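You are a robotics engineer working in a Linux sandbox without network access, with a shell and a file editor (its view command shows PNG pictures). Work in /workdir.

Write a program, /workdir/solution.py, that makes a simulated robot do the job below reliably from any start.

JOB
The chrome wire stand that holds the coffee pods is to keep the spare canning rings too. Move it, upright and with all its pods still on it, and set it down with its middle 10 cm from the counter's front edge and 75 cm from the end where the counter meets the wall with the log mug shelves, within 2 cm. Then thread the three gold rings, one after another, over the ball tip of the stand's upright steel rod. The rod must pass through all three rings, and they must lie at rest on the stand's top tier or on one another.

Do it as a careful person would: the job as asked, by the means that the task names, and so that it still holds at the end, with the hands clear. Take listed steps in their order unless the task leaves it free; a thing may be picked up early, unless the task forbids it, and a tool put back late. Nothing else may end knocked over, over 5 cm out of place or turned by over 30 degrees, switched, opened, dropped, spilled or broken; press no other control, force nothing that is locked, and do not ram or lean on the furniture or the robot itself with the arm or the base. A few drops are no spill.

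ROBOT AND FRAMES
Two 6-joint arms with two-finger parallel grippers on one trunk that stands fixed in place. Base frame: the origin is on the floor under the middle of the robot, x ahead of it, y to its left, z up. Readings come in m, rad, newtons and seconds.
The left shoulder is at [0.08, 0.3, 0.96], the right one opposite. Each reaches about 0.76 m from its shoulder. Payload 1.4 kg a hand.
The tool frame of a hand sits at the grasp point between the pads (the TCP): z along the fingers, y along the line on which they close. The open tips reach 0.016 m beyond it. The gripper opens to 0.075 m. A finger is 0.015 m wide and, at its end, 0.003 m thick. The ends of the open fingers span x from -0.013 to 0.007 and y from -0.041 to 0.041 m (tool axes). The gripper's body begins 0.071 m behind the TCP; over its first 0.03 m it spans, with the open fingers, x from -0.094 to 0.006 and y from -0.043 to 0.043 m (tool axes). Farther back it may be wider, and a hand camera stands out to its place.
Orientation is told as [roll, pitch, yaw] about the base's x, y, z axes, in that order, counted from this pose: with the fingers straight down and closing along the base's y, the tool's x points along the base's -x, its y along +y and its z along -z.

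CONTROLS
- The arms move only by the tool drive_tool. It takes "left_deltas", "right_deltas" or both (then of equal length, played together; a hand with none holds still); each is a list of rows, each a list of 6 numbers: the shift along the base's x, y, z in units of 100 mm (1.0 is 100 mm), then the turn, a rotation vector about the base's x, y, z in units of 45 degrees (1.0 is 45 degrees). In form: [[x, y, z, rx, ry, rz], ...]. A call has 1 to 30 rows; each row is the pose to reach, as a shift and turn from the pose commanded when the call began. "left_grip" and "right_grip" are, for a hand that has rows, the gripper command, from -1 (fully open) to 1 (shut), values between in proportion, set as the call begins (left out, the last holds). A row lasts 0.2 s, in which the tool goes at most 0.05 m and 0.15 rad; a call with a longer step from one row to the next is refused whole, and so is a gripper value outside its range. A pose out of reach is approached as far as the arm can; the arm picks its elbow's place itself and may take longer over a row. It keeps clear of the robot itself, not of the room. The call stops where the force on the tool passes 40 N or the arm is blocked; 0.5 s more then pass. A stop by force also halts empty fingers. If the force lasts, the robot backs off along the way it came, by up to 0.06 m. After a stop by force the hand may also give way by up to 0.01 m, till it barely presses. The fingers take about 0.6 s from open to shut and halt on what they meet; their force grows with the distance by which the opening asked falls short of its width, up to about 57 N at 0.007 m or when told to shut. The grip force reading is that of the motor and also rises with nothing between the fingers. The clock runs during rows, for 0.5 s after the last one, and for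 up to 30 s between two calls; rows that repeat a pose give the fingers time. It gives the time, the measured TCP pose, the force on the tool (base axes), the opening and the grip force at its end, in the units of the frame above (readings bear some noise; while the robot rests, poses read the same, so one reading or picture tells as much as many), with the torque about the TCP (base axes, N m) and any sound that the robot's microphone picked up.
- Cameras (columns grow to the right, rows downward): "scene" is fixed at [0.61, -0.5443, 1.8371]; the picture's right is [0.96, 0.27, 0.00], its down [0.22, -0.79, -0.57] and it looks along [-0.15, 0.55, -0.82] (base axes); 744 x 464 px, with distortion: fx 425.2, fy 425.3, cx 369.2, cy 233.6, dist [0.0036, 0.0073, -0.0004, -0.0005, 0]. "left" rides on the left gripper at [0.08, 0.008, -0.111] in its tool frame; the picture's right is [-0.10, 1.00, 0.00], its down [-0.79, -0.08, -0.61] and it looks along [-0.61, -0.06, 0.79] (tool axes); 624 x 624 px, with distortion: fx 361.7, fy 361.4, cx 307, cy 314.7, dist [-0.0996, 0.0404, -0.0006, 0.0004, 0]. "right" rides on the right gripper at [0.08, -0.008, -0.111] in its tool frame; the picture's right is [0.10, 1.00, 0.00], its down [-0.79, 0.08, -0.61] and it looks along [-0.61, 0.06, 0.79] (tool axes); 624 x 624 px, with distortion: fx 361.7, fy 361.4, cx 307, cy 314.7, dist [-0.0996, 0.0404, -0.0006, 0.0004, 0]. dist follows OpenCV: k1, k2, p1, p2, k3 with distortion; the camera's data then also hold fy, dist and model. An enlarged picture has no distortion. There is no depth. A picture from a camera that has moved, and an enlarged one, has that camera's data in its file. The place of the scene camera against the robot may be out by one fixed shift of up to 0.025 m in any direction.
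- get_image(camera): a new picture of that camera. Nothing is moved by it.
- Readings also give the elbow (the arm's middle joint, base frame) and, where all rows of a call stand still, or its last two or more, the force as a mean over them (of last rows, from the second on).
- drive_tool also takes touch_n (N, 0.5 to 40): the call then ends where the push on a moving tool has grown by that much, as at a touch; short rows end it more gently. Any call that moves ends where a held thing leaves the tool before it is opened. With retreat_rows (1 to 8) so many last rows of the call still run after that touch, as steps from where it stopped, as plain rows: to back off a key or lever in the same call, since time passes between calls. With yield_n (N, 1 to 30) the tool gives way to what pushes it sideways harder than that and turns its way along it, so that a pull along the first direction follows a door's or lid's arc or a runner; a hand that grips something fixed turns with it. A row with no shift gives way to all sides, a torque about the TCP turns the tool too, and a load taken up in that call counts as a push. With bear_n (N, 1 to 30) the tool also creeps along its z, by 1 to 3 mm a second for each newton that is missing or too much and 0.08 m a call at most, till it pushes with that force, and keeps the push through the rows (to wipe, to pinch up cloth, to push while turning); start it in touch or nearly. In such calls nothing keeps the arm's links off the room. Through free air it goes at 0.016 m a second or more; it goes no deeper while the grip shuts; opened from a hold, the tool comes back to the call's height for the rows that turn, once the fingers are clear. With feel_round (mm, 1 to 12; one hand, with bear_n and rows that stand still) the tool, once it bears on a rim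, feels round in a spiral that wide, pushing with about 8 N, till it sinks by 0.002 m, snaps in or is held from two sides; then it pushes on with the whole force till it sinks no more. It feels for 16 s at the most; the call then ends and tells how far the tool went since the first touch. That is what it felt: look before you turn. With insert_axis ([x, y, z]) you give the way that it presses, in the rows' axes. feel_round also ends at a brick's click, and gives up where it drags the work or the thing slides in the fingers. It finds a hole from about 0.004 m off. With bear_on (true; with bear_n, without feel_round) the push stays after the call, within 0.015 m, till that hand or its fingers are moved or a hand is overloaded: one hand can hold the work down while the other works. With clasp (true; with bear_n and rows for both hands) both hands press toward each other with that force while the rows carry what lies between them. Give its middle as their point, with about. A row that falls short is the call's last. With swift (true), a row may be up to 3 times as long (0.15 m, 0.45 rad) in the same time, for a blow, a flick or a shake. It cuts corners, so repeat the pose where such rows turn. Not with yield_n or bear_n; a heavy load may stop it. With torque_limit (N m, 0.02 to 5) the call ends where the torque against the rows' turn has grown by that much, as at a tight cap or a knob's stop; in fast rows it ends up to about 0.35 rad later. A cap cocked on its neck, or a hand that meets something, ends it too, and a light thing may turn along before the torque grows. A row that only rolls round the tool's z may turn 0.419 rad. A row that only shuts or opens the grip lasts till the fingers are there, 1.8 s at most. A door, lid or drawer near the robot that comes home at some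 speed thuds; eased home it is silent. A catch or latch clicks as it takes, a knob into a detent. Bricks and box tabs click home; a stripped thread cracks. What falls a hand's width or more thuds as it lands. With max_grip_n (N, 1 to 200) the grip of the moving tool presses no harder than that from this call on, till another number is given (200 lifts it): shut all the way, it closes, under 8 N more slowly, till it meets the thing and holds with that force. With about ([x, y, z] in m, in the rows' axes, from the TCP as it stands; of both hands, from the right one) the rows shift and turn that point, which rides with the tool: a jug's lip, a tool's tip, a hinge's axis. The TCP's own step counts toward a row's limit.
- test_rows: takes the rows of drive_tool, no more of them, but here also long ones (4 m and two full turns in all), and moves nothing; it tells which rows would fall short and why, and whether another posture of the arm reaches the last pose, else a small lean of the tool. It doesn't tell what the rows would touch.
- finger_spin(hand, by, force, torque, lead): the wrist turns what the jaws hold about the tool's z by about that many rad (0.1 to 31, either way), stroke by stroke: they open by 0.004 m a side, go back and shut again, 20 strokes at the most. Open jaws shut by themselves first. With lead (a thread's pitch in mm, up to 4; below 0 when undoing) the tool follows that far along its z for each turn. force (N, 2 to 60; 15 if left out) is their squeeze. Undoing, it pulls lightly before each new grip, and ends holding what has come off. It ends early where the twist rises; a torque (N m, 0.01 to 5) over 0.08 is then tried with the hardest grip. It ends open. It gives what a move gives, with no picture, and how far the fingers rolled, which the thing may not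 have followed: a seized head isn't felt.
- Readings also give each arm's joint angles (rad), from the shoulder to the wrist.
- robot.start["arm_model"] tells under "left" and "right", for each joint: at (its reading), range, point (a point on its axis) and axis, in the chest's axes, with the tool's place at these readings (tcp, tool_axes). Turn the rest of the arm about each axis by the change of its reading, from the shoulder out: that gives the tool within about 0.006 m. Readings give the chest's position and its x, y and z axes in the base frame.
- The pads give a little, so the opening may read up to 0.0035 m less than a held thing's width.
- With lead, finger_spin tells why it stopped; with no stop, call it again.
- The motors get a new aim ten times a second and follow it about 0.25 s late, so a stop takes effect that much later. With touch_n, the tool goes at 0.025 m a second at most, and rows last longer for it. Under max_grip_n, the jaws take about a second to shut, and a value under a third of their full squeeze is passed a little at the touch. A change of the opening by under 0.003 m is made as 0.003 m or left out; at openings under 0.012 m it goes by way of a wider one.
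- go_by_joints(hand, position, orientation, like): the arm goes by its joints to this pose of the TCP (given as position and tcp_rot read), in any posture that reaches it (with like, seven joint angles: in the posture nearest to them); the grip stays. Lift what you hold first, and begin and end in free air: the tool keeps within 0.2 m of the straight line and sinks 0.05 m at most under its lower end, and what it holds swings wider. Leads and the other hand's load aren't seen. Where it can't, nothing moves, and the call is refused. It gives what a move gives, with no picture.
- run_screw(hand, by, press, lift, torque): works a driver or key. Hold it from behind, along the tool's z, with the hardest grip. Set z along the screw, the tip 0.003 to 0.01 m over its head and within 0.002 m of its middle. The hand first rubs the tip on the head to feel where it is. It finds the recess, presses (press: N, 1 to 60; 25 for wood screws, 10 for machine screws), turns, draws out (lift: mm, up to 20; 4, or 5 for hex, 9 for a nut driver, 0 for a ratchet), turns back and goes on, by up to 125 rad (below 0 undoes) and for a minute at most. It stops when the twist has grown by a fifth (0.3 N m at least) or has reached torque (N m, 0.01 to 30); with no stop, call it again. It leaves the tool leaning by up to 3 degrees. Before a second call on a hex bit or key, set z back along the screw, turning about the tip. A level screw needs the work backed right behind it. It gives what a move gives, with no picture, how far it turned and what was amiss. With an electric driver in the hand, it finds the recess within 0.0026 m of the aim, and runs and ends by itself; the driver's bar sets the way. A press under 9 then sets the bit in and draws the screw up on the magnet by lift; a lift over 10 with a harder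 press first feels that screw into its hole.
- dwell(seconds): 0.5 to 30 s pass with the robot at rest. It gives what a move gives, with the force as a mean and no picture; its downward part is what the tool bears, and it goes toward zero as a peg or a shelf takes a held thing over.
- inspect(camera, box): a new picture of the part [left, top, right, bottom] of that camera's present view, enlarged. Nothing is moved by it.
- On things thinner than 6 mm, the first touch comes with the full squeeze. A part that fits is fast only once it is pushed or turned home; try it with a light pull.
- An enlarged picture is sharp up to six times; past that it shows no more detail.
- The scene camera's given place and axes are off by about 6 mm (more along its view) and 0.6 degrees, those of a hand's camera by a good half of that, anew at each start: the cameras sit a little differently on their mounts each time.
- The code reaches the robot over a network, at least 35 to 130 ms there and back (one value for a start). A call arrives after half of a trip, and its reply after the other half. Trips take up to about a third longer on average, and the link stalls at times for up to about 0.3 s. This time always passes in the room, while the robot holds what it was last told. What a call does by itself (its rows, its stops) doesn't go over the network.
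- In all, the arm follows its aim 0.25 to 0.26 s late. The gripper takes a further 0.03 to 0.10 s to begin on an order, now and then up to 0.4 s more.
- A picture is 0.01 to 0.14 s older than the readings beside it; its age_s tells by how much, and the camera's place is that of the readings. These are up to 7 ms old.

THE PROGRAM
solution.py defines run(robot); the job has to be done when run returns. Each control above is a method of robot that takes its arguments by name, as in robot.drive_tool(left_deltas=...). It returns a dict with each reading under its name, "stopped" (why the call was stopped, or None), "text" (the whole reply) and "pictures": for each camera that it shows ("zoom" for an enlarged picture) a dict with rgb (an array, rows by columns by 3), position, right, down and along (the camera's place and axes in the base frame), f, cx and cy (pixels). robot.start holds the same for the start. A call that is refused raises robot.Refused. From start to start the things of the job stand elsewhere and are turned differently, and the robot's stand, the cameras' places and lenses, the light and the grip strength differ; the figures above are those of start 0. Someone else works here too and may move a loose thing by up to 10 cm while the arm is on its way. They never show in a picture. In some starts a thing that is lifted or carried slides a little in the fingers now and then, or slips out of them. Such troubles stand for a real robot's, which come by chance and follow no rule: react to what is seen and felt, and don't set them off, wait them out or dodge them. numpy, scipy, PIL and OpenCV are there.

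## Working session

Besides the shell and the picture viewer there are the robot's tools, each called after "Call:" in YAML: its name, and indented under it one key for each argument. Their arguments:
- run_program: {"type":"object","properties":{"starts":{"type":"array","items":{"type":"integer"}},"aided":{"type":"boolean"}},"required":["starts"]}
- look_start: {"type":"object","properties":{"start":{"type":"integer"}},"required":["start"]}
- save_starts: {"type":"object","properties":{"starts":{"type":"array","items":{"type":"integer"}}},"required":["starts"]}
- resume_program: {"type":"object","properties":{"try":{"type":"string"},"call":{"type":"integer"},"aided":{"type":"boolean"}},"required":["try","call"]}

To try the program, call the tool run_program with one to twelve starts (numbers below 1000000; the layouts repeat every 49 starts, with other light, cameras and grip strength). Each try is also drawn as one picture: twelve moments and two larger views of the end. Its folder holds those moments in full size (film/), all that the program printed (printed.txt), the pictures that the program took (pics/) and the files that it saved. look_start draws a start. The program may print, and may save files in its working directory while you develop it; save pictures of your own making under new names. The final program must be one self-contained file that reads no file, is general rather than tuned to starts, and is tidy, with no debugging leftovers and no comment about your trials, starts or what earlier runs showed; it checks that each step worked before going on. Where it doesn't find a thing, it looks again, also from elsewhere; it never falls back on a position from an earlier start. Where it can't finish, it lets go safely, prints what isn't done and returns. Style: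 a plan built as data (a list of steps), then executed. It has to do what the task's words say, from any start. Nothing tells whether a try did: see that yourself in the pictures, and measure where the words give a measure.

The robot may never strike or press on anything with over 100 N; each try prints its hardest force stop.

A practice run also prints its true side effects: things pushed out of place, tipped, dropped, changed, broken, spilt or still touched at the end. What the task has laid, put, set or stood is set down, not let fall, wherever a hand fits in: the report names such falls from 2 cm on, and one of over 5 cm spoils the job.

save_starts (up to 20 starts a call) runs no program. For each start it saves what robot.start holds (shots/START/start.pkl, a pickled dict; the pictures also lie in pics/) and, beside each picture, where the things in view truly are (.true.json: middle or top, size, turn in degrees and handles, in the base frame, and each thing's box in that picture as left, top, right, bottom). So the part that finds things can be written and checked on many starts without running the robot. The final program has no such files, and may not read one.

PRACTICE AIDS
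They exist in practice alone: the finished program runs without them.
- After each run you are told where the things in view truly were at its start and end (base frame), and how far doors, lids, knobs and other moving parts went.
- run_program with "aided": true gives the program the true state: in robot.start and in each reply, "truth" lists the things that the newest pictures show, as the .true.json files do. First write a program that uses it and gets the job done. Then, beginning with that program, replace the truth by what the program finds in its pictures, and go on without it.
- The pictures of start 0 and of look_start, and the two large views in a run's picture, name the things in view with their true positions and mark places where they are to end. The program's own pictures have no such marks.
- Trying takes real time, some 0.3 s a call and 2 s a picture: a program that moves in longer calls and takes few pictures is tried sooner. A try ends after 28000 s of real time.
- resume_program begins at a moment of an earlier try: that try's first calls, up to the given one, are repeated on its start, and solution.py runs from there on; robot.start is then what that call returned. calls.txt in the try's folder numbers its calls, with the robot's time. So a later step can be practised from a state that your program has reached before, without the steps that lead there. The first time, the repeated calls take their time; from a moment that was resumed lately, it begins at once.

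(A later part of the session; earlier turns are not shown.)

```bash
cd /workdir/dev; sed -n 1,340p src/e_job.py
```

```text
# ---------------------------------------------------------------------------- grasps

ROD_GRIP_HEIGHT, STAND_LIFT, STAND_WEIGHT = 0.203, 0.030, 4.8
RING_GAP, RING_TILT, RING_LIFT = 0.04, 45, 0.032
OVER_BALL = BALL_HEIGHT + BALL_RADIUS + 0.034
STAND_MATCH, TIP_MATCH, RING_MATCH, HELD_MATCH = 0.32, 0.36, 0.42, 0.3

StandGrasp = namedtuple("StandGrasp", "arm tilt yaw height", defaults=[ROD_GRIP_HEIGHT])
RingGrasp = namedtuple("RingGrasp", "arm side yaw")   # side: +1 pinches the ring's left wall, -1 its right one


def at_rod(stand, grasp, back):
    """The level hand, this far short of its grip on the rod. From afar it looks down on the stand."""
    grip = stand.place + grasp.height * stand.axes[:, 2] - back * heading(grasp.yaw)
    return Spot(grip, 45, grasp.yaw) if back > 0.15 else Spot(grip, grasp.tilt, grasp.yaw, 2)


def at_wall_of(ring, grasp, above):
    """The hand this far above the pinch on a ring's wall, where the fingertips all but touch the counter."""
    shift = grasp.side * 0.0335 * heading(grasp.yaw + 90) - 0.008 * heading(grasp.yaw) + (0.0065 + above) * UP
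    return Spot(ring.place + shift, RING_TILT, grasp.yaw, 8 + 100 * above)


def way_to_ring(ring, grasp):
    hover = at_wall_of(ring, grasp, 0.04)
    gate = Spot(hover.point + 0.05 * UP - 0.12 * heading(grasp.yaw), 35, grasp.yaw)
    return [grasp.arm.ready, gate, hover]


def in_hand_at(spot, thing):
    """How a thing would lie in a hand that takes it at a spot."""
    axes = hand_axes(spot.tilt, spot.yaw)
    return thing._replace(place=(thing.place - spot.point) @ axes, axes=axes.T @ thing.axes)


def lean_of(thing):
    return float(np.degrees(np.arccos(min(thing.axes[2, 2], 1.0))))


def upright(place):
    return Sighting(place, LEVEL, 1.0)


def rested(thing, eye, z, middle):
    """A thing seen from afar, slid along the line of sight to the height z if it seems to stand flat there."""
    if lean_of(thing) > 4 or abs(thing.place[2] - z) > 0.012:
        return thing
    sight = thing.place + middle * UP - eye
    return thing._replace(place=thing.place + sight * (z - thing.place[2]) / sight[2], axes=LEVEL)


# ---------------------------------------------------------------------------- job

class Job:
    """The actions of the plan and their checks."""

    def __init__(self, robot):
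        self.left, self.right = self.arms = Arm(robot, "left"), Arm(robot, "right")
        self.scene = Camera(robot, "scene")
        self.room = Room()
        self.drawn_back = self.levelled = self.lined_up = self.surveyed = self.stack_seen = False
        self.held = {}   # arm: the thing in its hand, in the tool frame
        self.pods = []   # how many showed on the stand at each look

    # Finding things.

    def search(self, find):
        """Let find use the scene camera, then the hands' cameras from several places, until it succeeds."""
        if find(self.scene):
            return True
        for arm in self.arms:
            inward = -np.sign(arm.base[1])
            lookouts = [Spot(at_height(arm.base + 0.25 * heading(swing), 1.12), 20, swing) for swing in (35 * inward, 0)]
            arm.go(arm.ready)
            found = any(arm.try_go(spot) and (find(self.scene) or find(arm.camera)) for spot in lookouts)
            arm.go(arm.ready, arm.home)
            if found:
                return True
        return False

    def see_stand(self, camera):
        """The stand as a camera sees it: near its last place, or else anywhere along the counter."""
        areas = [(np.array([0.65, y, COUNTER_Z]), 0.2) for y in (0.45, 0.15, -0.15, -0.45)]
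        lean = 0.06 if camera.arm else 0.02
        if self.room.stand:
            areas.insert(0, (self.room.stand.place, 0.05))
        for middle, spread in areas:
            view = camera.look(middle + 0.125 * UP, spread + 0.1)
            seen = locate(view, stand_outline, middle, np.array([spread, spread, 0.02]), lean)
            if seen.score < STAND_MATCH:
                seen = locate(view, stand_outline, middle, np.array([spread, spread, 0.02]), 0.2)
            if seen.score > 0.8 * STAND_MATCH and spread > 0.1:
                view = camera.look(seen.place + 0.125 * UP, 0.15)
                seen = locate(view, stand_outline, seen.place, np.full(3, 0.015), 0.03, seen.axes)
            if seen.score > STAND_MATCH:
                return seen, view
        return None, None

    def see_rings(self, camera, whole):
        found = []
        for place in ring_candidates(whole):
            view = camera.look(place, 0.07)
            seen = locate(view, ring_outline, place, np.array([0.025, 0.025, 0.025]), 0.06 if camera.arm else 0.02)
            golden = ring_evidence(view, seen.place[None])[0]
            if seen.score > RING_MATCH and golden > 0.6 and all(apart(seen.place, o.place) > 0.04 for o in found):
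                found.append(seen)
            if len(found) == RING_COUNT:
                break
        return found

    def find_stand(self):
        def find(camera):
            seen, view = self.see_stand(camera)
            if seen:
                self.room.stand = rested(seen, view.eye, COUNTER_Z, 0.125)
                self.pods.append(count_pods(view, seen))
            return seen is not None

        if not self.search(find):
            raise Trouble("the stand is nowhere to be seen")
        return self.room.stand

    def stand_has_moved(self):
        """Whether the scene camera shows the stand away from its last place; the new place is noted."""
        last = self.room.stand.place
        view = self.scene.look(last + 0.125 * UP, 0.23)
        if match(view, stand_outline, last) > STAND_MATCH:
            return False
        seen = locate(view, stand_outline, last, np.array([0.12, 0.12, 0.01]), 0.02)
        if seen.score < STAND_MATCH or apart(seen.place, last) < 0.015:
            return False
        self.room.stand = rested(seen, view.eye, COUNTER_Z, 0.125)
        return True

    def survey(self):
        """Look anew where the stand, the canister and the loose rings are."""
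        room = self.room
        room.rings = []

        def find(camera):
            whole = camera.look()
            if camera is self.scene:
                seen = locate(whole, canister_outline, np.array([0.7, 0.05, COUNTER_Z]), np.array([0.2, 0.25, 0.005]))
                room.canister = seen if seen.score > 0.45 else room.canister
            for seen in self.see_rings(camera, whole):
                ring = rested(seen, whole.eye, COUNTER_Z + RING_HEIGHT / 2, 0)
                if all(apart(ring.place, other.place) > 0.05 for other in room.rings):
                    room.rings.append(ring)
            return len(room.rings) + room.threaded >= RING_COUNT

        self.find_stand()
        self.search(find)
        self.stack_seen &= len(room.rings) + room.threaded == RING_COUNT
        self.surveyed = True

    def level_scene_camera(self):
        """Tell the counter's plane by the seeming sizes of the things on it."""
        stand, _ = self.see_stand(self.scene)
        things = [(ring, COUNTER_Z + RING_HEIGHT / 2) for ring in self.see_rings(self.scene, self.scene.look())]
        things += [(stand, COUNTER_Z)] * (2 if stand else 0)
        if not things:
            raise Trouble("the scene camera shows neither the stand nor a ring")
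        self.scene.level(*zip(*things))
        self.room.stand, self.levelled = stand, True

    def see_corner(self, camera):
        """Measure where the front edge meets the wall, and keep the clearest measurement."""
        edge = find_front_edge(self.scene.look()) or find_front_edge(camera.look())
        if edge is None:
            return False
        along = unit(edge[0] - edge[1])
        near = edge[1] - 0.1 * along
        corner, score = find_wall(camera.look(near + 0.13 * np.cross(UP, along), 0.2), near, along)
        if score > self.room.corner_score:
            self.room.corner, self.room.corner_score = corner, score
            self.room.axes = np.c_[np.cross(UP, along), along, UP]
        return self.room.corner is not None

    def find_corner(self):
        self.search(self.see_corner)

    def sight(self, arm, outline, thing, size, spread, least, lean=0.06):
        """A thing at rest as a hand sees it. Its known height and lean tell how the hand truly lies."""
        middle = thing.place + (0.125 * UP if outline is stand_outline else ZERO)
        view = arm.camera.look(middle, size + spread)
        seen = locate(view, outline, thing.place, np.array([spread, spread, min(spread, 0.02)]), lean, thing.axes)
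        if seen.score < least or outline is ring_outline and ring_evidence(view, seen.place[None])[0] < 0.55:
            raise Trouble(f"the {arm.side} hand does not see the thing where it was")
        if np.linalg.norm(np.cross(seen.axes[:, 2], thing.axes[:, 2])) > 0.14 or abs(seen.place - thing.place)[2] > 0.035:
            raise Trouble(f"the thing before the {arm.side} hand does not lie as it did")
        seen_in_hand = arm.into_hand(seen)
        arm.align(seen.axes[:, 2], thing.axes[:, 2])
        arm.shift = arm.shift + (thing.place - arm.out_of_hand(seen_in_hand).place) * UP
        return thing._replace(place=arm.out_of_hand(seen_in_hand).place, score=seen.score)

    def orient(self, arm, size, spread, lean=0.06):
        """Let a hand tell from the stand how it lies against the room."""
        seen = self.sight(arm, stand_outline, self.room.stand, size, spread, STAND_MATCH, lean)
        arm.shift = arm.shift + self.room.stand.place - seen.place

    def orient_by_ball(self, arm):
        """The same from close over the stand. The ball mirrors its surroundings, so only its direction counts."""
        foot = self.room.stand.place
        view = arm.camera.look(foot + (BALL_HEIGHT - 0.015) * UP, 0.05)
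        seen = locate(view, tip_outline, foot, np.full(3, 0.018))
        expected, found = (place + BALL_HEIGHT * UP - view.eye for place in (foot, seen.place))
        miss = expected - unit(found) * np.linalg.norm(expected)
        if seen.score < TIP_MATCH or np.linalg.norm(miss) > 0.02:
            raise Trouble("the ball is not where it was")
        arm.shift = arm.shift + miss

    def line_up(self):
        """Bring the arms into line with the scene camera, by a hand's look at the stand."""
        stand = self.find_stand()
        arm = min(self.arms, key=lambda arm: apart(arm.base, stand.place))
        arm.go(arm.ready, at_rod(stand, StandGrasp(arm, 45, arm.bearing(stand.place) + 15), 0.22))
        by_hand = self.sight(arm, stand_outline, stand, 0.13, 0.08, STAND_MATCH)
        by_scene, view = self.see_stand(self.scene)
        self.room.stand = rested(by_scene, view.eye, COUNTER_Z, 0.125) if by_scene else stand
        if apart(self.room.stand.place, by_hand.place) > 0.06:
            raise Trouble("the cameras disagree on where the stand is")
        self.left.shift = self.right.shift = arm.shift + self.room.stand.place - by_hand.place
        self.lined_up = True
        self.withdraw(arm)

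    # Getting out of the way.

    def draw_back(self):
        for arm in self.arms:
            now = arm.spot()
            arm.go(now._replace(point=np.array([min(now.point[0], 0.35), now.point[1], 0.97])), arm.home)
            arm.anchor()
        self.drawn_back = self.hands_clear()

    def hands_clear(self):
        return not self.held and all(arm.is_home for arm in self.arms)

    def withdraw(self, arm):
        """Take an empty hand home, backwards or over whatever is in the way."""
        now = arm.spot()
        if arm.is_home:
            return
        back = -np.clip(apart(now.point, arm.base) - 0.3, 0, 0.14) * heading(now.yaw)
        ways = [[moved(now, rise * UP), moved(now, rise * UP + back), arm.ready, arm.home] for rise in (0, 0.03, 0.1, 0.2)
                if now.point[2] + rise > COUNTER_Z + 0.04]
        way = safest(ways, lambda way: self.room.risk(arm, [now, *way], arm.gap))[0] if self.room.corner is not None else None
        arm.go(*(way or ways[0]), load=0)
        arm.anchor()

    def let_go(self):
        """Set down whatever a hand still holds, and take both hands home."""
        for arm in self.arms:
            outline, held = self.held.get(arm, (None, None))
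            if outline is stand_outline and arm.gap > 0.002:
                self.lower_stand(arm, held, at_height(arm.spot(held.place).point, COUNTER_Z))
                self.release_stand(arm)
            elif self.lined_up and not arm.is_home:
                self.stand_has_moved()
                if outline is ring_outline and arm.gap > 0.002:
                    self.put_ring_aside(arm, held)
            self.held.pop(arm, None)
            self.withdraw(arm)

    # Moving the stand.

    def way_with_stand(self, grasp, held, target):
        """The safest way for the stand's foot, just over the counter, and its risk."""
        room, arm, start = self.room, grasp.arm, self.room.stand.place
        (depth, here), (_, there) = room.measures(start)[:2], room.measures(target)[:2]
        lead = np.clip(there - here, -0.2, 0.2) / 2

        def way(lane, first):
            places = [room.on_counter(lane, here + first), room.on_counter(lane, there - lead), target]
            return [Spot(at_height(place, COUNTER_Z + STAND_LIFT), grasp.tilt, arm.bearing(place) + 5, 3) for place in places]

        lifted = Spot(at_height(start, COUNTER_Z + STAND_LIFT), grasp.tilt, grasp.yaw, 3)
        ways = [way(lane, first) for lane in (0.085, 0.06, 0.13) for first in (lead, lead / 3)]
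        if arm.reach(ways[0][-1]._replace(leeway=1), held.place, arm.q) is None:
            return None, np.inf
        return safest(ways, lambda way: room.risk(arm, [lifted, *way], 0.008, room.stand, held, STAND_SPHERES), 0.6)

    def stand_targets(self):
        """The goal, and then free places on the way from which the other hand can take the stand on."""
        room = self.room
        stages = [room.on_counter(depth, FROM_WALL - short)
                  for depth in (0.09, 0.13, 0.065) for short in (0.05, 0.035, 0.08, 0.12, 0.16, 0.2, 0.25, 0.3, 0.02)]
        return [room.goal, *(place for place in stages
                             if self.is_free(place, BASE_RADIUS) and apart(place, room.stand.place) > 0.03)]

    def plan_stand(self):
        """The safest grasp that takes the stand to the best target that can be reached, or None."""
        room, stand = self.room, self.room.stand
        arms = sorted(self.arms, key=lambda arm: apart(arm.base, stand.place))
        height = ROD_GRIP_HEIGHT if room.threaded < 2 else BALL_HEIGHT
        grasps = [StandGrasp(arm, tilt, arm.bearing(stand.place) + swing, height)
                  for arm in arms for tilt in (85, 90) for swing in (10, 20, 0, 30, -10)]

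        @cache
        def pick_risk(grasp):
            way = [grasp.arm.ready, *(at_rod(stand, grasp, back) for back in (0.2, 0.12, 0))]
            return room.risk(grasp.arm, way, FULL_GAP, stand)

        def risk(grasp, target):
            if pick_risk(grasp) == np.inf:
                return np.inf
            held = in_hand_at(at_rod(stand, grasp, 0), stand)
            return pick_risk(grasp) + self.way_with_stand(grasp, held, target)[1]

        plans = (safest(grasps, lambda grasp: risk(grasp, target), 0.7)[0] for target in self.stand_targets())
        return next((grasp for grasp in plans if grasp), None)

    def take_stand(self, grasp):
        """Close in on the rod, looking at each stage, and shut the fingers on it."""
        arm, room = grasp.arm, self.room
        arm.set_gap(FULL_GAP)
        arm.go(arm.ready, at_rod(room.stand, grasp, 0.2))
        for back in (0.12, 0.06, 0, 0, 0):
            before = room.stand
            room.stand = self.sight(arm, stand_outline, before, 0.13, 0.03, STAND_MATCH)
            if apart(room.stand.place, before.place) > 0.03:
                raise Trouble("the stand has been moved")
            spot = at_rod(room.stand, grasp, back)
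            if np.linalg.norm(spot.point - arm.spot().point) < 0.004:
                break
            arm.go(spot, stride=0.03 if back else 0.015, within=0.01 if back else 0.003)
        held = arm.into_hand(room.stand)
        arm.set_gap(0)
        if not 0.004 < arm.gap < (0.012 if grasp.height < BALL_HEIGHT else 0.026):
            arm.set_gap(FULL_GAP)
            raise Trouble("the fingers did not close on the rod")
        held = held._replace(place=held.place - [0, (held.place + grasp.height * held.axes[:, 2])[1], 0])
        self.held[arm] = (stand_outline, held)
        return held

    def see_held_stand(self, arm):
        """Check that the stand still hangs in the hand, and tell how. The hand's skew takes up its lean."""
        held = self.held[arm][1]
        if arm.gap < 0.004:
            raise Trouble("the stand has slipped out of the fingers")
        guess = arm.out_of_hand(held)
```

```bash
cd /workdir/dev; sed -n 341,700p src/e_job.py; cat src/dbg.py
```

```text
        for camera in (self.scene, arm.camera):
            view = camera.look(guess.place + 0.125 * UP, 0.17)
            for lean in (0.04, 0.2):
                seen = locate(view, stand_outline, guess.place, np.full(3, 0.02 + 0.1 * lean), lean, guess.axes)
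                if seen.score > STAND_MATCH:
                    arm.align(guess.axes[:, 2], seen.axes[:, 2])
                    self.held[arm] = (stand_outline, arm.into_hand(seen))
                    return self.held[arm][1]
        raise Trouble("the stand is not to be seen in the hand")

    def lower_stand(self, arm, held, place):
        """Bring the stand's foot to the counter, then let the counter take its weight."""
        now = arm.spot(held.place)
        arm.try_go(now._replace(point=place + 0.003 * UP), rider=held.place, stride=0.006)
        arm.try_go(now._replace(point=place - 0.005 * UP), rider=held.place, stride=0.0015, load=0)

    def release_stand(self, arm):
        foot = arm.spot(self.held[arm][1].place).point
        if foot[2] > COUNTER_Z + 0.012:
            raise Trouble("the stand does not come down on the counter")
        arm.set_gap(FULL_GAP)
        del self.held[arm]
        self.room.stand = upright(at_height(foot, COUNTER_Z))

    def carry_stand(self, grasp, spots):
        """Lift the stand and carry it through the spots, minding its height and lean at each."""
        arm = grasp.arm
        foot = self.held[arm][1].place
        now = arm.spot(foot)
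        lifted = now._replace(point=at_height(now.point, COUNTER_Z + STAND_LIFT + 0.005))
        arm.go(lifted, rider=foot, stride=0.008, load=STAND_WEIGHT)
        for _ in range(2):
            if arm.gap > 0.004 and abs(arm.spot(foot).point - lifted.point)[2] > 0.006:
                arm.go(lifted, rider=foot, load=arm.weigh(lifted, foot))
        for spot in spots:
            foot = self.see_held_stand(arm).place
            now = arm.spot(foot)
            level = Spot(at_height(now.point, spot.point[2]), spot.tilt, now.yaw)
            arm.go(level, spot._replace(leeway=10), rider=foot, stride=0.015)

    def place_stand(self, grasp, target):
        """Set the held stand down on the target, lifting it again if it lands askew."""
        arm = grasp.arm
        over = Spot(target + 0.8 * STAND_LIFT * UP, grasp.tilt, arm.spot().yaw, 10)
        for tries_left in (2, 1, 0):
            for _ in range(3):
                held = self.see_held_stand(arm)
                if np.linalg.norm((arm.out_of_hand(held).place - over.point) * [1, 1, 0.3]) < 0.005:
                    break
                arm.go(over, rider=held.place, stride=0.008)
            load = arm.load
            self.lower_stand(arm, held, target)
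            landed = arm.out_of_hand(self.see_held_stand(arm))
            if not tries_left or apart(landed.place, target) < 0.007 and landed.place[2] < COUNTER_Z + 0.008:
                break
            arm.go(over, rider=self.held[arm][1].place, stride=0.006, load=load)
        self.release_stand(arm)

    def is_free(self, place, radius, without=None):
        others = [(ring, RING_RADIUS) for ring in self.room.rings] + [(self.room.canister, CANISTER_RADIUS)]
        return all(apart(place, thing.place) > radius + size + 0.008
                   for thing, size in others if thing is not None and thing is not without)

    def move_stand(self):
        room = self.room
        self.surveyed = False
        nearest = min(room.rings, key=lambda ring: apart(ring.place, room.goal), default=None)
        in_the_way = nearest and apart(nearest.place, room.goal) < BASE_RADIUS + RING_RADIUS + 0.006
        grasp = None if in_the_way else self.plan_stand()
        if grasp is None and nearest:
            return self.shift_ring(nearest)
        if grasp is None:
            raise Trouble("there is no clear way for the stand")
        arm = grasp.arm
        held = self.take_stand(grasp)
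        ways = (self.way_with_stand(grasp, held, target)[0] for target in self.stand_targets())
        way = next((way for way in ways if way), None)
        if way is None:
            raise Trouble("there is no clear way for the stand")
        skew = arm.skew
        try:
            self.carry_stand(grasp, way)
            self.place_stand(grasp, at_height(way[-1].point, COUNTER_Z))
        finally:
            arm.skew = skew
        self.withdraw(arm)
        self.see_corner(self.scene)

    def stand_in_place(self):
        stand = self.room.stand
        return apart(stand.place, self.room.goal) < (0.014 if self.stack_seen else 0.009) and lean_of(stand) < 3

    # Taking and shifting rings.

    def ring_grasps(self, arm, ring):
        """Grasps in order of liking: square on, and by the wall that faces away from the stand."""
        away = 1 if arm.bearing(ring.place) > arm.bearing(self.room.stand.place) else -1
        return [RingGrasp(arm, side, arm.bearing(ring.place) + 3 * side + swing)
                for swing in (0, -12, 12, -24, 24, -36, 36, -48, 48) for side in (away, -away)]

    def pick_risk(self, ring, grasp):
        return self.room.risk(grasp.arm, [*way_to_ring(ring, grasp), at_wall_of(ring, grasp, 0)], RING_GAP, ring)

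    def way_to_rod(self, ring, grasp, held):
        """The safest way for a lifted ring to above the ball, low for as long as can be, and its risk."""
        arm, stand = grasp.arm, self.room.stand.place
        bearing = arm.bearing(stand)
        lifted = Spot(ring.place + RING_LIFT * UP, RING_TILT, grasp.yaw)
        above = Spot(stand + OVER_BALL * UP, RING_TILT, bearing + 4 * grasp.side)
        flank = 1 if arm.bearing(ring.place) > bearing else -1
        beside = [stand + far * heading(bearing + flank * swing) for far in (0.16, 0.2) for swing in (75, 90)]
        rises = [Spot(at_height(place, lifted.point[2]), RING_TILT, arm.bearing(place) + 3 * grasp.side) for place in beside]
        ways = [[rise, rise._replace(point=at_height(rise.point, above.point[2])), above] for rise in [*rises, lifted]]
        return safest(ways, lambda way: self.room.risk(arm, [lifted, *way], 0.005, ring, held, RING_SPHERES), 0.4)

    def plan_threading(self, ring):
        """The right hand's safest grasp for threading a ring, and its risk."""
        def risk(grasp):
            value = self.pick_risk(ring, grasp)
            if value < np.inf:
                value += self.way_to_rod(ring, grasp, in_hand_at(at_wall_of(ring, grasp, 0), ring))[1]
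            return value

        return safest(self.ring_grasps(self.right, ring), risk, 0.45)

    def way_with_ring(self, ring, grasp, held, place):
        """The safest way for a lifted ring down to a place on the counter, and its risk."""
        room, arm = self.room, grasp.arm
        lifted = Spot(ring.place + RING_LIFT * UP, RING_TILT, grasp.yaw)
        front = room.on_counter(0.07, room.measures((ring.place + place) / 2)[1])
        ways = []
        for swing in (0, -15, 15):
            down = Spot(place, RING_TILT, arm.bearing(place) + 3 * grasp.side + swing, 4)
            over = moved(down, RING_LIFT * UP)._replace(leeway=10)
            ways += [[over, down], [over._replace(point=at_height(front, over.point[2])), over, down]]
        return safest(ways, lambda way: room.risk(arm, [lifted, *way], RING_GAP, ring, held, RING_SPHERES), 0.5)

    def handy_places(self, ring):
        """Free places beside the goal from which the right hand can thread a ring, the nearest first."""
        room = self.room
        places = [room.on_counter(depth, FROM_WALL + aside) + RING_HEIGHT / 2 * UP
                  for aside in (-0.19, -0.23, -0.16, 0.19, 0.24) for depth in (0.08, 0.12, 0.06)]
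        return [place for place in places if self.is_free(place, RING_RADIUS + 0.02, ring) and apart(place, ring.place) > 0.03]

    def take_ring(self, ring, grasp):
        """Hover over the ring until it is seen to lie right, pinch its wall and lift it."""
        arm, room = grasp.arm, self.room
        arm.set_gap(RING_GAP)
        arm.go(*way_to_ring(ring, grasp))
        seen = ring
        for _ in range(4):
            seen = self.sight(arm, ring_outline, seen, 0.06, 0.03, RING_MATCH)
            if apart(seen.place, ring.place) > 0.03:
                raise Trouble("the ring has been moved")
            hover = at_wall_of(seen, grasp, 0.025)
            if np.linalg.norm(hover.point - arm.spot().point) < 0.006:
                break
            arm.go(hover, stride=0.015, within=0.004)
        arm.go(at_wall_of(seen, grasp, 0), stride=0.007, within=0.004)
        held = arm.into_hand(seen)
        arm.set_gap(0)
        if not 0.002 < arm.gap < 0.014:
            arm.set_gap(RING_GAP)
            raise Trouble("the fingers did not close on the ring's wall")
        self.held[arm] = (ring_outline, held._replace(place=held.place * [1, 0, 1] - [0, grasp.side * 0.0335, 0]))
        room.rings = [other for other in room.rings if other is not ring]
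        arm.go(moved(arm.spot(), RING_LIFT * UP), stride=0.011)
        return self.see_held_ring(arm)

    def see_held_ring(self, arm):
        """Check that the ring is still in the hand, and tell how it lies there."""
        if arm.gap < 0.002:
            raise Trouble("the ring has slipped out of the fingers")
        guess = arm.out_of_hand(self.held[arm][1])
        view = arm.camera.look(guess.place, 0.07)
        fits = [locate(view, ring_outline, guess.place, np.full(3, spread), lean, guess.axes)
                for spread, lean in ((0.004, 0.06), (0.008, 0.25))]
        seen = fits[1] if fits[1].score > fits[0].score + 0.08 else fits[0]
        if seen.score < HELD_MATCH:
            raise Trouble("the ring is not to be seen in the hand")
        self.held[arm] = (ring_outline, arm.into_hand(seen))
        return self.held[arm][1]

    def lay_ring(self, arm, held, spot):
        """Lower the held ring until it lies at a spot, and lift the opened fingers off it."""
        pitch = np.degrees(np.arctan2(held.axes[2, 2], -held.axes[0, 2]))
        flat = spot._replace(tilt=np.clip(90 + pitch, 30, 50), leeway=20)
        arm.try_go(moved(flat, 0.012 * UP), moved(flat, -0.002 * UP), rider=held.place, stride=0.005)
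        if arm.spot(held.place).point[2] > spot.point[2] + 0.016:
            raise Trouble("the ring does not come down")
        del self.held[arm]
        arm.set_gap(0.02)
        now = arm.spot()
        arm.go(moved(now, 0.025 * UP), moved(now, 0.04 * UP - 0.05 * heading(now.yaw)), stride=0.009)

    def put_ring_aside(self, arm, held):
        """Lay the held ring on a free place of the counter, or on the stack if it is on the rod."""
        room, now = self.room, arm.spot(held.place)
        if apart(now.point, room.stand.place) < RING_HOLE and now.point[2] < COUNTER_Z + BALL_HEIGHT:
            return self.lay_ring(arm, held, now._replace(point=self.next_seat()))
        places = [at_height(now.point, COUNTER_Z + RING_HEIGHT / 2), *self.handy_places(upright(now.point))]
        ways = [[Spot(at_height(place, z), RING_TILT, arm.bearing(place)) for z in (now.point[2], place[2] + 0.02)]
                for place in places if room.measures(place)[0] > 0.05 and self.is_free(place, RING_RADIUS)]
        way = safest(ways, lambda way: room.risk(arm, [now, *way], 0.02, None, held, RING_SPHERES), 1.0)[0] or ways[-1]
        arm.go(*way, rider=held.place, stride=0.02)
        self.lay_ring(arm, held, moved(way[-1], -0.02 * UP))

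    def shift_ring(self, ring):
        """Lay a ring where the right hand can thread it from."""
        room = self.room
        others, room.rings = room.rings, [other for other in room.rings if other is not ring]
        places = self.handy_places(ring)
        grasps = [grasp for arm in self.arms for grasp in self.ring_grasps(arm, ring)]
        best, _ = safest(places, lambda place: self.plan_threading(upright(place))[1], 0.6)
        room.rings = others
        for place in places if best is None else [best, *places]:
            def risk(grasp):
                value = self.pick_risk(ring, grasp)
                if value < np.inf:
                    value += self.way_with_ring(ring, grasp, in_hand_at(at_wall_of(ring, grasp, 0), ring), place)[1]
                return value

            grasp, _ = safest(grasps, risk, 0.55)
            if grasp:
                break
        else:
            raise Trouble("neither hand has a clear way to a ring")
        arm = grasp.arm
        way, _ = self.way_with_ring(ring, grasp, in_hand_at(at_wall_of(ring, grasp, 0), ring), place)
        held = self.take_ring(ring, grasp)
        arm.go(*way[:-1], rider=held.place, stride=0.02)
        self.lay_ring(arm, self.see_held_ring(arm), way[-1])
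        room.rings.append(upright(place))
        self.withdraw(arm)

    # Threading.

    def next_seat(self):
        """Where the next ring's middle is to come to rest: on the tier, or squarely on the last ring."""
        room = self.room
        share = min(1.0, 0.008 / (apart(room.top_ring, ZERO) + 1e-9))
        return room.stand.place + at_height(share * room.top_ring, TIER_HEIGHT + (room.threaded + 0.5) * RING_HEIGHT)

    def look_at_stack(self):
        """Let the right hand see the stand, and count the rings round its rod by the height of the top one."""
        arm, room = self.right, self.room
        bearing = arm.bearing(room.stand.place)
        lookout = Spot(room.stand.place - 0.14 * heading(bearing) + 0.25 * UP, 42, bearing)
        arm.set_gap(FULL_GAP)
        arm.go(*([arm.ready] if arm.is_home else []), lookout)
        self.orient(arm, 0.12, 0.025)
        seats = [room.stand.place + (TIER_HEIGHT + (below + 0.5) * RING_HEIGHT) * UP for below in range(RING_COUNT)]
        view = arm.camera.look(seats[1], 0.085)
        fits = [locate(view, ring_outline, seat, np.array([0.025, 0.025, 0.008]), 0.15) for seat in seats]
        top = max(fits, key=lambda seen: seen.score)
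        room.threaded, room.top_ring = 0, ZERO
        if top.score > RING_MATCH and apart(top.place, room.stand.place) < RING_HOLE:
            room.top_ring = top.place - room.stand.place
            room.threaded = 1 + int(np.argmin([abs(seat - top.place)[2] for seat in seats]))
        self.stack_seen = True
        self.withdraw(arm)

    def thread(self, ring, grasp):
        arm, room = grasp.arm, self.room
        way, _ = self.way_to_rod(ring, grasp, in_hand_at(at_wall_of(ring, grasp, 0), ring))
        held = self.take_ring(ring, grasp)
        arm.go(way[0], rider=held.place, stride=0.02)
        held = self.see_held_ring(arm)
        if self.stand_has_moved():
            raise Trouble("the stand has been moved")
        arm.go(*way[1:], rider=held.place, stride=0.025)
        above = way[-1]
        for _ in range(3):
            held = self.see_held_ring(arm)
            self.orient_by_ball(arm)
            if apart(arm.spot(held.place).point, above.point) < 0.006:
                break
            arm.go(above, rider=held.place, stride=0.012, within=0.003)
        else:
            raise Trouble("the ring will not stay over the ball")
        through = above._replace(point=at_height(above.point, self.next_seat()[2] + 0.02))
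        self.stack_seen = False
        arm.go(above, through, rider=held.place, stride=0.012)
        held = self.see_held_ring(arm)
        self.orient(arm, 0.2, 0.012, 0.03)
        if np.linalg.norm(arm.spot(held.place).point - through.point) > 0.02:
            raise Trouble("the ring has not gone down over the rod")
        self.lay_ring(arm, held, through._replace(point=self.next_seat()))
        self.look_at_stack()

    def thread_next_ring(self):
        room = self.room
        self.surveyed = False
        if not room.rings:
            raise Trouble("no loose ring is to be seen")
        rings = sorted(room.rings, key=lambda ring: apart(ring.place, room.stand.place))
        for ring in rings:
            grasp, risk = self.plan_threading(ring)
            if risk < 1.2:
                return self.thread(ring, grasp)
        self.shift_ring(rings[0])


# ---------------------------------------------------------------------------- plan

Step = namedtuple("Step", "what action check tries")

PLAN = [
    Step("draw the hands back", Job.draw_back, lambda job: job.drawn_back, 2),
    Step("have the hands empty and clear", Job.let_go, Job.hands_clear, 25),
    Step("level the scene camera", Job.level_scene_camera, lambda job: job.levelled, 2),
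    Step("find where the counter's front edge meets the wall", Job.find_corner, lambda job: job.room.corner is not None, 2),
    Step("line the arms up with the scene camera", Job.line_up, lambda job: job.lined_up, 3),
    Step("see where the stand and the rings are", Job.survey, lambda job: job.surveyed, 30),
    Step("set the stand down at its new place", Job.move_stand, Job.stand_in_place, 8),
    Step("look at the rod from close by", Job.look_at_stack, lambda job: job.stack_seen, 12),
    *(Step(f"thread ring {number}", Job.thread_next_ring, lambda job, number=number: job.room.threaded >= number, 7)
      for number in range(1, RING_COUNT + 1)),
]


def run(robot):
    """Always take the first step whose check does not hold, so that what has come undone is done again."""
    job, tries = Job(robot), Counter()
    while step := next((step for step in PLAN if not step.check(job)), None):
        tries[step] += 1
        if tries[step] > step.tries:
            print("Not done:", "; ".join(later.what for later in PLAN[PLAN.index(step):]))
            return
        try:
            step.action(job)
        except (Trouble, robot.Refused) as trouble:
            print(f"{step.what}: {trouble}")
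            job.surveyed = False
    print("Done: the stand is at its new place with the three rings on its rod.")


class Spy:
    def __init__(s, robot):
        s.r = robot; s.start = robot.start; s.Refused = robot.Refused; s.log = []; s.n = 0; s.out = open('trace.txt', 'w')
        s.state = {k: v for k, v in robot.start.items() if k not in ('pictures', 'truth', 'text')}
        s.truth = robot.start.get('truth'); s.known = {}; s.cmd = {}
        s.log.append(dict(cam='start', state=dict(s.state), truth=s.truth, pics={c: {k: v for k, v in p.items() if k != 'rgb'} for c, p in robot.start['pictures'].items()}))
        s.state.pop('arm_model')
    def say(s, *a): print(*a, file=s.out, flush=True)
    def where(s):
        import sys
        f = sys._getframe(); n = []
        while f:
            if isinstance(f.f_locals.get('self'), Job) and f.f_code.co_name[0] != '<': n.append(f.f_code.co_name)
            f = f.f_back
        return n
    def __getattr__(s, name):
        def call(**kw):
            r = getattr(s.r, name)(**kw); s.n += 1; w = s.where() or ['']
            s.state.update({k: v for k, v in r.items() if k not in ('pictures', 'truth', 'text')})
            if r.get('pictures'):
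                s.truth = r.get('truth')
                p = dict(list(r['pictures'].values())[0]); p['rgb'] = cv2.imencode('.webp', p['rgb'][:, :, ::-1], [cv2.IMWRITE_WEBP_QUALITY, 95])[1]
                s.log.append(dict(cam=kw['camera'], box=kw.get('box'), tag='<'.join(w[:2]), pic=p, truth=s.truth, state=dict(s.state), call=s.n, extra={'marks': [], 'fits': []}))
                tr = [(o['name'][:5], o['centre'], o['tilt']) for o in s.truth or [] if o['name'] in ('pod stand', 'canning ring')]
                new = [t for t in tr if str(t) not in s.known]
                s.known.update({str(t): 1 for t in tr})
                s.say(f"[{s.n}] PIC {len(s.log)-1} {kw['camera']} {s.log[-1]['tag']}", new or '')
            elif name == 'go_by_joints':
                s.cmd[kw['hand']] = (np.array(kw['position']), Rotation.from_euler('xyz', kw['orientation']).as_matrix() @ FINGERS_DOWN)
                if r['stopped']: s.say(f"[{s.n}] anchor STOP", r['stopped'])
            elif name == 'drive_tool':
                h = 'left' if 'left_deltas' in kw else 'right'
                extra = [l for l in r['text'].split('\n') if not l.startswith(('left_', 'right_', 'chest', 'time', 'left joints', 'right joints', 'stops so far', 'stopped in'))]
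                a = Rotation.from_euler('xyz', r[h + '_tcp_rot']).as_matrix() @ FINGERS_DOWN
                row = np.array(kw[h + '_deltas'][-1]); c = s.cmd.get(h, (np.array(r[h + '_position']), a)); c = (c[0] + 0.1 * row[:3], turn(row[3:] * np.pi / 4) @ c[1])
                miss = f"m{np.linalg.norm(c[0] - r[h + '_position']) * 1000:.0f}/{np.degrees(np.linalg.norm(rotvec_of(c[1] @ a.T))):.0f}"
                s.cmd[h] = (np.array(r[h + '_position']), a) if r['stopped'] else c
                s.say(f"[{s.n}] t={r['time_s']} {w[0]} {h[0]} n={len(kw[h+'_deltas'])} {(np.array(r[h+'_position'])*1000).round().astype(int)} t{np.degrees(np.arctan2(-a[2,0],-a[2,2])):.0f} y{np.degrees(np.arctan2(-a[0,1],a[1,1])):.0f} g{r[h+'_finger_gap']*1000:.1f} F{np.round(r[h+'_contact_force']).astype(int)} {miss}", ('STOP ' + r['stopped'][11:70]) if r['stopped'] else '', extra or '')
            return r
        return call


_locate = locate
def locate(view, outline, guess, spread, lean=0.0, axes=LEVEL):
    s = _locate(view, outline, guess, spread, lean, axes); e = SPY.log[-1]
    e['extra']['marks'].append((view.project(placed(outline, view, s.place, s.axes)[0]).astype(np.float32), (255, 255, 0) if not e['extra']['marks'] else (255, 0, 255)))
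    e['extra']['fits'].append((outline.__name__, guess, spread, lean, axes, tuple(s))); e['extra']['pose'] = (view.eye, view.axes)
    name = {'stand_outline': 'pod stand', 'tip_outline': 'pod stand', 'ring_outline': 'canning ring', 'canister_outline': 'creamer canister'}[outline.__name__]
    c = s.place + (0 if name == 'canning ring' else 0.125 * s.axes[:, 2])
    T = [np.array(o['centre']) for o in SPY.truth or [] if o['name'] == name]
    err = ((c - min(T, key=lambda q: np.linalg.norm(q - c))) * 1000).round().astype(int) if T else ''
    SPY.say(f"     {outline.__name__[:5]} {s.score:.2f} {(s.place*1000).round().astype(int)} d{((s.place-guess)*1000).round().astype(int)} lean{np.degrees(s.axes[:2,2]).round(1)} err{err}")
    return s


_find_wall = find_wall
def find_wall(view, near, along):
    r = _find_wall(view, near, along); SPY.say('     WALL', (r[0] * 1000).round(), along.round(3), round(r[1], 2)); SPY.log[-1]['extra']['pose'] = (view.eye, view.axes)
    SPY.log[-1]['extra']['marks'].append((view.project(np.vstack([line(r[0] + TRIM_DEPTH * along + z * UP, r[0] + TRIM_DEPTH * along + z * UP + .26 * np.cross(UP, along), 30) for z in TRIM_HEIGHTS] + [line(r[0], r[0] + .4 * along, 40)])[:, :3]), (255, 255, 0)))
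    return r


_count_pods = count_pods
def count_pods(view, stand):
    n = _count_pods(view, stand); SPY.say('     PODS', n); return n


_run = run
def run(robot):
    import pickle, builtins, time
    global SPY, print
    SPY = Spy(robot); t0 = time.process_time()
    def print(*a, **k):
        builtins.print(*a, **k)
        if 'file' not in k: SPY.say('!!!', *a)
    np.set_printoptions(precision=4, suppress=True, linewidth=200)
    try: _run(SPY)
    finally:
        SPY.say('END calls', SPY.n, 'pics', len(SPY.log), 'cpu', round(time.process_time() - t0))
        pickle.dump(SPY.log, open('log.pkl', 'wb'))
```

```bash
cd /workdir; ls runs | tail -12; grep -n '!!!' runs/016_start22/trace.txt | head -20; grep -n '!!!' runs/016_start3/trace.txt | head -20; cat dev/tr.sh
```

```text
013_start33
013_start9
014_start33
015_start33
016_start10
016_start22
016_start27
016_start3
016_start33
016_start9
017_start33
018_start33
53:!!! set the stand down at its new place: the left arm was stopped on its way
194:!!! thread ring 2: the ring is not to be seen in the hand
228:!!! thread ring 2: the ring is not to be seen in the hand
262:!!! thread ring 2: the ring is not to be seen in the hand
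299:!!! thread ring 2: the ring is not to be seen in the hand
333:!!! thread ring 2: the ring is not to be seen in the hand
370:!!! thread ring 2: the ring is not to be seen in the hand
403:!!! thread ring 2: the ring is not to be seen in the hand
423:!!! Not done: thread ring 2; thread ring 3
104:!!! thread ring 1: the right hand does not see the thing where it was
125:!!! thread ring 1: the right hand does not see the thing where it was
205:!!! thread ring 2: the right hand does not see the thing where it was
229:!!! thread ring 2: the right hand does not see the thing where it was
251:!!! thread ring 2: the right hand does not see the thing where it was
275:!!! thread ring 2: the right hand does not see the thing where it was
303:!!! thread ring 2: the right hand does not see the thing where it was
326:!!! thread ring 2: the right hand does not see the thing where it was
348:!!! thread ring 2: the right hand does not see the thing where it was
363:!!! Not done: thread ring 2; thread ring 3
#!/bin/sh
# compact trace: joins fit lines to their picture, leaves out scene surveys
python3 - "$@" <<'P'
import sys,re
L=open('/workdir/runs/'+sys.argv[1]+'/trace.txt').read().split('\n'); a=int(sys.argv[2]) if len(sys.argv)>2 else 0; b=int(sys.argv[3]) if len(sys.argv)>3 else 9999
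out=[]
for l in L:
    if l.startswith('     '): out[-1]+=' |'+re.sub(r' +',' ',l)
    else: out.append(l)
n=0
for l in out:
    m=re.match(r'\[(\d+)\]',l); n=int(m.group(1)) if m else n
    if not a<=n<=b: continue
    if len(sys.argv)<5 and re.search(r'PIC \d+ scene (see_rings|find|level|see_stand)',l) and '[(' not in l: continue
    print(re.sub(r' +',' ',l).replace('[ ','[').replace("('canni', ","(R").replace("('pod s', ","(S")[:230])
P
```

```bash
cd /workdir; sed -n 165,230p runs/016_start22/trace.txt | cut -c1-200
```

```text
     ring_ 0.70 [ 616 -161 1085] d[ -1   0 -14] lean[0.2 0.2] err[ 14 -14  -1]
     ring_ 0.00 [ 617 -161 1115] d[0 0 0] lean[0. 0.] err[ 15 -14  29]
[110] t=175.0 withdraw r n=18 [ 260 -300  936] t17 y1 g75.0 F[-3 -1 -1]  
[112] PIC 55 scene see_stand<find 
     stand 0.62 [ 616 -162  912] d[-2 -1  2] lean[ 0.1 -0. ] err[ 14 -15   2]
     PODS 4
[113] PIC 56 scene find<search 
     canis 0.78 [778  64 917] d[78 14  7] lean[0. 0.] err
[114] PIC 57 scene see_rings<find 
     ring_ 0.78 [ 549 -433  917] d[ 4  2 -1] lean[-0.1 -0.2] err[ 13 -16   0]
[115] PIC 58 scene see_rings<find 
     ring_ 0.79 [597 108 916] d[ 2  3 -1] lean[-0.  -0.2] err[ 15 -14  -1]
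[116] PIC 59 scene see_rings<find 
     ring_ 0.18 [803  72 924] d[-17 -13   7] lean[-0.5  0.1] err[221 -50   7]
[117] PIC 60 scene see_rings<find 
     ring_ 0.28 [773 -71 930] d[-7 -1 12] lean[-2.6 -1.7] err[ 171   76 -156]
[118] t=182.6 take_ring r n=3 [ 260 -300  936] t17 y1 g40.0 F[-1  0  0]  
[119] t=189.3 take_ring r n=29 [561 145 975] t56 y41 g40.0 F[8 7 4]  
[120] PIC 61 right sight<take_ring 
     ring_ 0.70 [589 121 925] d[-8 13  7] lean[ 0.1 -0.9] err[ 7 -1  8]
[121] t=191.2 take_ring r n=4 [554 158 964] t56 y41 g40.0 F[-6 -7 -2]  
[122] PIC 62 right sight<take_ring 
     ring_ 0.67 [588 119 918] d[-1 -1  0] lean[ 0.  -0.2] err[ 6 -3  1]
[123] t=194.0 take_ring r n=8 [551 155 940] t53 y41 g40.0 F[-6 -5 -1]  
[124] t=195.4 take_ring r n=3 [552 156 940] t53 y41 g5.2 F[5 4 3]  
[125] t=196.8 take_ring r n=4 [551 156 970] t56 y42 g5.2 F[ 5  3 -1]  
[126] PIC 63 right see_held_ring<take_ring [('canni', [0.581, 0.123, 0.946], 2)]
     ring_ 0.00 [588 121 948] d[0 0 0] lean[-1.9 -1.9] err[ 7 -2  2]
     ring_ 0.00 [588 121 948] d[0 0 0] lean[-1.9 -1.9] err[ 7 -2  2]
!!! thread ring 2: the ring is not to be seen in the hand
[127] PIC 64 scene stand_has_moved<let_go 
[128] t=199.7 put_ring_aside r n=5 [552 154 950] t54 y39 g5.2 F[-5 -6 -1]  
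[129] t=201.5 lay_ring r n=6 [553 155 940] t54 y40 g5.2 F[-5 -6  0]  
[130] t=202.9 lay_ring r n=3 [553 155 940] t54 y40 g20.2 F[-5 -5  1]  
[131] t=206.4 lay_ring r n=14 [514 123 974] t53 y40 g20.2 F[5 5 1]  
[132] t=212.1 withdraw r n=25 [ 260 -300  944] t18 y0 g20.2 F[1 1 3]  
[134] PIC 65 scene see_stand<find [('canni', [0.582, 0.12, 0.917], 0)]
     stand 0.62 [ 616 -162  911] d[-1 -1  1] lean[ 0.1 -0. ] err[ 14 -15   1]
     PODS 4
[135] PIC 66 scene find<search 
     canis 0.78 [778  64 917] d[78 14  7] lean[0. 0.] err
[136] PIC 67 scene see_rings<find 
     ring_ 0.78 [ 549 -433  916] d[ 4  2 -1] lean[-0.1 -0.2] err[ 13 -16  -1]
[137] PIC 68 scene see_rings<find 
     ring_ 0.79 [597 106 917] d[2 1 0] lean[ 0.2 -0.3] err[ 15 -14   0]
[138] PIC 69 scene see_rings<find 
     ring_ 0.00 [820  85 918] d[0 0 0] lean[0. 0.] err[238 -35   0]
[139] PIC 70 scene see_rings<find 
     ring_ 0.28 [779 -68 923] d[-1  2  6] lean[-2.1 -0.5] err[ 177   79 -163]
[140] t=219.4 take_ring r n=3 [ 260 -300  945] t18 y0 g40.2 F[-1  0  0]  
[141] t=225.7 take_ring r n=28 [560 143 980] t56 y42 g40.2 F[-8 -5 -1]  
[142] PIC 71 right sight<take_ring 
     ring_ 0.71 [590 117 916] d[-7 12 -1] lean[0.  0.3] err[ 8 -3 -1]
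[143] t=228.1 take_ring r n=5 [554 154 967] t56 y41 g40.2 F[-2 -3 -1]  
[144] t=229.1 take_ring r n=2 [555 152 964] t55 y41 g40.2 F[5 4 2]  
[145] PIC 72 right sight<take_ring 
     ring_ 0.69 [589 117 918] d[-1  0  1] lean[ 0.  -0.2] err[ 7 -3  1]
[146] t=231.9 take_ring r n=7 [553 154 940] t53 y41 g40.1 F[3 2 3]  
[147] t=233.5 take_ring r n=3 [553 154 940] t53 y41 g5.0 F[-5 -4  1]  
[148] t=235.0 take_ring r n=4 [553 152 966] t55 y41 g5.0 F[10 10  0]  
[149] PIC 73 right see_held_ring<take_ring [('canni', [0.584, 0.118, 0.942], 2)]
     ring_ 0.00 [588 116 944] d[0 0 0] lean[-1.4 -1.1] err[ 4 -2  2]
     ring_ 0.00 [588 116 944] d[0 0 0] lean[-1.4 -1.1] err[ 4 -2  2]
!!! thread ring 2: the ring is not to be seen in the hand
[150] PIC 74 scene stand_has_moved<let_go 
[151] t=238.0 put_ring_aside r n=5 [554 151 957] t54 y39 g5.0 F[-5 -5 -2]  
```

```bash
cd /workdir; sed -n 96,105p runs/016_start3/trace.txt | cut -c1-200; sed -n 118,140p runs/016_start3/trace.txt | cut -c1-200; sed -n 192,230p runs/016_start3/trace.txt | cut -c1-200
```

```text
[64] t=97.3 take_ring r n=3 [ 258 -299  929] t15 y-0 g39.9 F[0 0 0]  
[65] t=103.8 take_ring r n=29 [632  54 969] t56 y32 g39.9 F[-8 -4 -2]  
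[66] PIC 36 right sight<take_ring 
     ring_ 0.61 [647  24 921] d[-4  1  3] lean[-0.4 -0.5] err[ 1 -5  4]
[67] t=106.0 take_ring r n=5 [627  52 949] t53 y32 g39.9 F[-3 -3 -1]  
[68] t=107.0 take_ring r n=2 [628  54 959] t54 y32 g39.9 F[-8 -5 -2]  
[69] PIC 37 right sight<take_ring 
     ring_ 0.00 [647  24 918] d[0 0 0] lean[0. 0.] err[ 1 -5  0]
!!! thread ring 1: the right hand does not see the thing where it was
[70] PIC 38 scene stand_has_moved<let_go 
     ring_ 0.00 [775  90 918] d[0 0 0] lean[0. 0.] err[129  61   0]
[79] PIC 44 scene see_rings<find 
     ring_ 0.51 [651  23 918] d[ 1 -2  0] lean[-0.3  0.2] err[ 5 -6  1]
[80] t=125.2 take_ring r n=3 [ 260 -301  935] t16 y-1 g39.9 F[0 0 0]  
[81] t=131.7 take_ring r n=29 [632  57 960] t56 y32 g39.9 F[5 2 1]  
[82] PIC 45 right sight<take_ring 
     ring_ 0.00 [651  23 918] d[0 0 0] lean[0. 0.] err[ 5 -6  0]
!!! thread ring 1: the right hand does not see the thing where it was
[83] PIC 46 scene stand_has_moved<let_go 
[84] t=139.0 withdraw r n=30 [ 271 -301  961] t19 y-0 g39.9 F[0 2 0]  
[85] t=140.0 withdraw r n=2 [ 262 -299  938] t15 y-0 g39.9 F[2 0 4]  
[87] PIC 47 scene see_stand<find 
     stand 0.65 [ 601 -153  910] d[0 0 0] lean[ 0.1 -0.3] err[ 3 -5  0]
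     PODS 4
[88] PIC 48 scene find<search 
     canis 0.74 [770  70 919] d[70 20  9] lean[0. 0.] err
[89] PIC 49 scene see_rings<find 
     ring_ 0.71 [ 694 -309  916] d[-1  1 -1] lean[-0.1  0.2] err[ 1 -7 -1]
[90] PIC 50 scene see_rings<find 
     ring_ 0.70 [622 256 915] d[ 2  6 -3] lean[ 0.  -0.3] err[ 8 -2 -2]
[91] PIC 51 scene see_rings<find 
     ring_ 0.00 [775  90 918] d[0 0 0] lean[0. 0.] err[129  61   0]
[92] PIC 52 scene see_rings<find 
[124] PIC 67 scene see_rings<find 
     ring_ 0.00 [775  90 918] d[0 0 0] lean[0. 0.] err[129  61   0]
[125] PIC 68 scene see_rings<find 
     ring_ 0.51 [651  22 919] d[ 1 -3  1] lean[ 0.6 -0.3] err[ 5 -7  2]
[126] t=204.9 take_ring r n=3 [ 258 -301  930] t15 y-0 g39.5 F[0 0 0]  
[127] t=211.3 take_ring r n=29 [632  57 970] t56 y32 g39.5 F[4 1 2]  
[128] PIC 69 right sight<take_ring 
     ring_ 0.64 [646  24 921] d[-5  1  4] lean[-0.2 -0.4] err[ 0 -5  4]
[129] t=213.5 take_ring r n=5 [625  52 945] t52 y32 g39.5 F[-1 -1  1]  
[130] t=214.5 take_ring r n=2 [628  54 949] t54 y32 g39.5 F[ 2  2 -1]  
[131] t=215.5 take_ring r n=2 [628  53 953] t54 y32 g39.5 F[7 4 1]  
[132] PIC 70 right sight<take_ring 
     ring_ 0.00 [646  24 918] d[0 0 0] lean[0. 0.] err[ 0 -5  0]
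!!! thread ring 2: the right hand does not see the thing where it was
[133] PIC 71 scene stand_has_moved<let_go 
[134] t=222.9 withdraw r n=30 [ 260 -300  935] t15 y-1 g39.5 F[ 1 -1  3]  
[135] t=223.8 withdraw r n=1 [ 260 -300  935] t15 y-1 g39.5 F[ 2 -1  2]  
[137] PIC 72 scene see_stand<find 
     stand 0.59 [ 601 -153  910] d[0 0 0] lean[ 0.1 -0.2] err[ 3 -5  0]
     PODS 4
[138] PIC 73 scene find<search 
     canis 0.74 [770  71 919] d[70 21  9] lean[0. 0.] err
[139] PIC 74 scene see_rings<find 
     ring_ 0.71 [622 256 915] d[ 2  6 -3] lean[-0.  -0.3] err[ 8 -2 -2]
[140] PIC 75 scene see_rings<find 
     ring_ 0.00 [775  90 918] d[0 0 0] lean[0. 0.] err[129  61   0]
[141] PIC 76 scene see_rings<find 
     ring_ 0.51 [651  22 918] d[ 1 -3  1] lean[ 0.6 -0.3] err[ 5 -7  1]
[142] t=232.3 take_ring r n=3 [ 260 -300  935] t15 y-1 g39.5 F[1 0 0]  
[143] t=238.8 take_ring r n=29 [630  56 974] t56 y33 g39.5 F[-10  -6  -2]  
[144] PIC 77 right sight<take_ring 
     ring_ 0.63 [647  23 917] d[-4  0  0] lean[0.1 0. ] err[ 1 -6  0]
[145] t=241.0 take_ring r n=5 [627  52 950] t54 y32 g39.5 F[-4 -4  0]  
[146] t=242.0 take_ring r n=2 [627  52 951] t53 y32 g39.5 F[ 0  0 -1]  
[147] t=243.0 take_ring r n=2 [628  53 954] t54 y32 g39.5 F[5 2 1]  
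[148] PIC 78 right sight<take_ring 
     ring_ 0.00 [647  23 918] d[0 0 0] lean[0. 0.] err[ 1 -6  0]
!!! thread ring 2: the right hand does not see the thing where it was
[149] PIC 79 scene stand_has_moved<let_go 
```

```bash
cd /workdir; python3 dev/mont.py runs/016_start22 3 61 62 63 && cp dev/m.png dev/m1.png; python3 dev/mont.py runs/016_start3 3 36 37 45 && cp dev/m.png dev/m2.png; python3 -c "
import cv2,numpy as np
a=cv2.imread('dev/m1.png');b=cv2.imread('dev/m2.png');cv2.imwrite('dev/m.png',np.vstack([a,b]))"; cat dev/mont.py
```

```text
import sys,pickle,cv2,numpy as np
L=pickle.load(open(sys.argv[1]+'/log.pkl','rb')); idx=[int(a) for a in sys.argv[3:]]; n=int(sys.argv[2])
S=min(1500//n,624)
ims=[]
for i in idx:
    im=L[i]['pic']['rgb']
    im=cv2.imdecode(im,1) if im.ndim<3 else im[:,:,::-1]
    im=np.ascontiguousarray(im)
    for uv,col in L[i].get('extra',{}).get('marks',[]):
        for q in uv:
            if abs(q).max()<5000: cv2.circle(im,(int(round(q[0])),int(round(q[1]))),1,col,-1)
    h,w=im.shape[:2]
    if w>h: im=im[:,(w-h)//2:(w+h)//2] if L[i]['box'] is not None and L[i]['box'][2]-L[i]['box'][0]<600 else np.vstack([im,np.zeros((w-h,w,3),np.uint8)])
    if L[i]['cam']!='scene': im=im[::-1,::-1]
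    im=cv2.resize(np.ascontiguousarray(im),(S,S),interpolation=cv2.INTER_AREA); cv2.putText(im,f"{i} {L[i]['tag']}",(5,18),0,0.6,(0,255,255),2); ims.append(im)
while len(ims)%n: ims.append(ims[0]*0)
cv2.imwrite('/workdir/dev/m.png',np.vstack([np.hstack(ims[k:k+n]) for k in range(0,len(ims),n)]))
```

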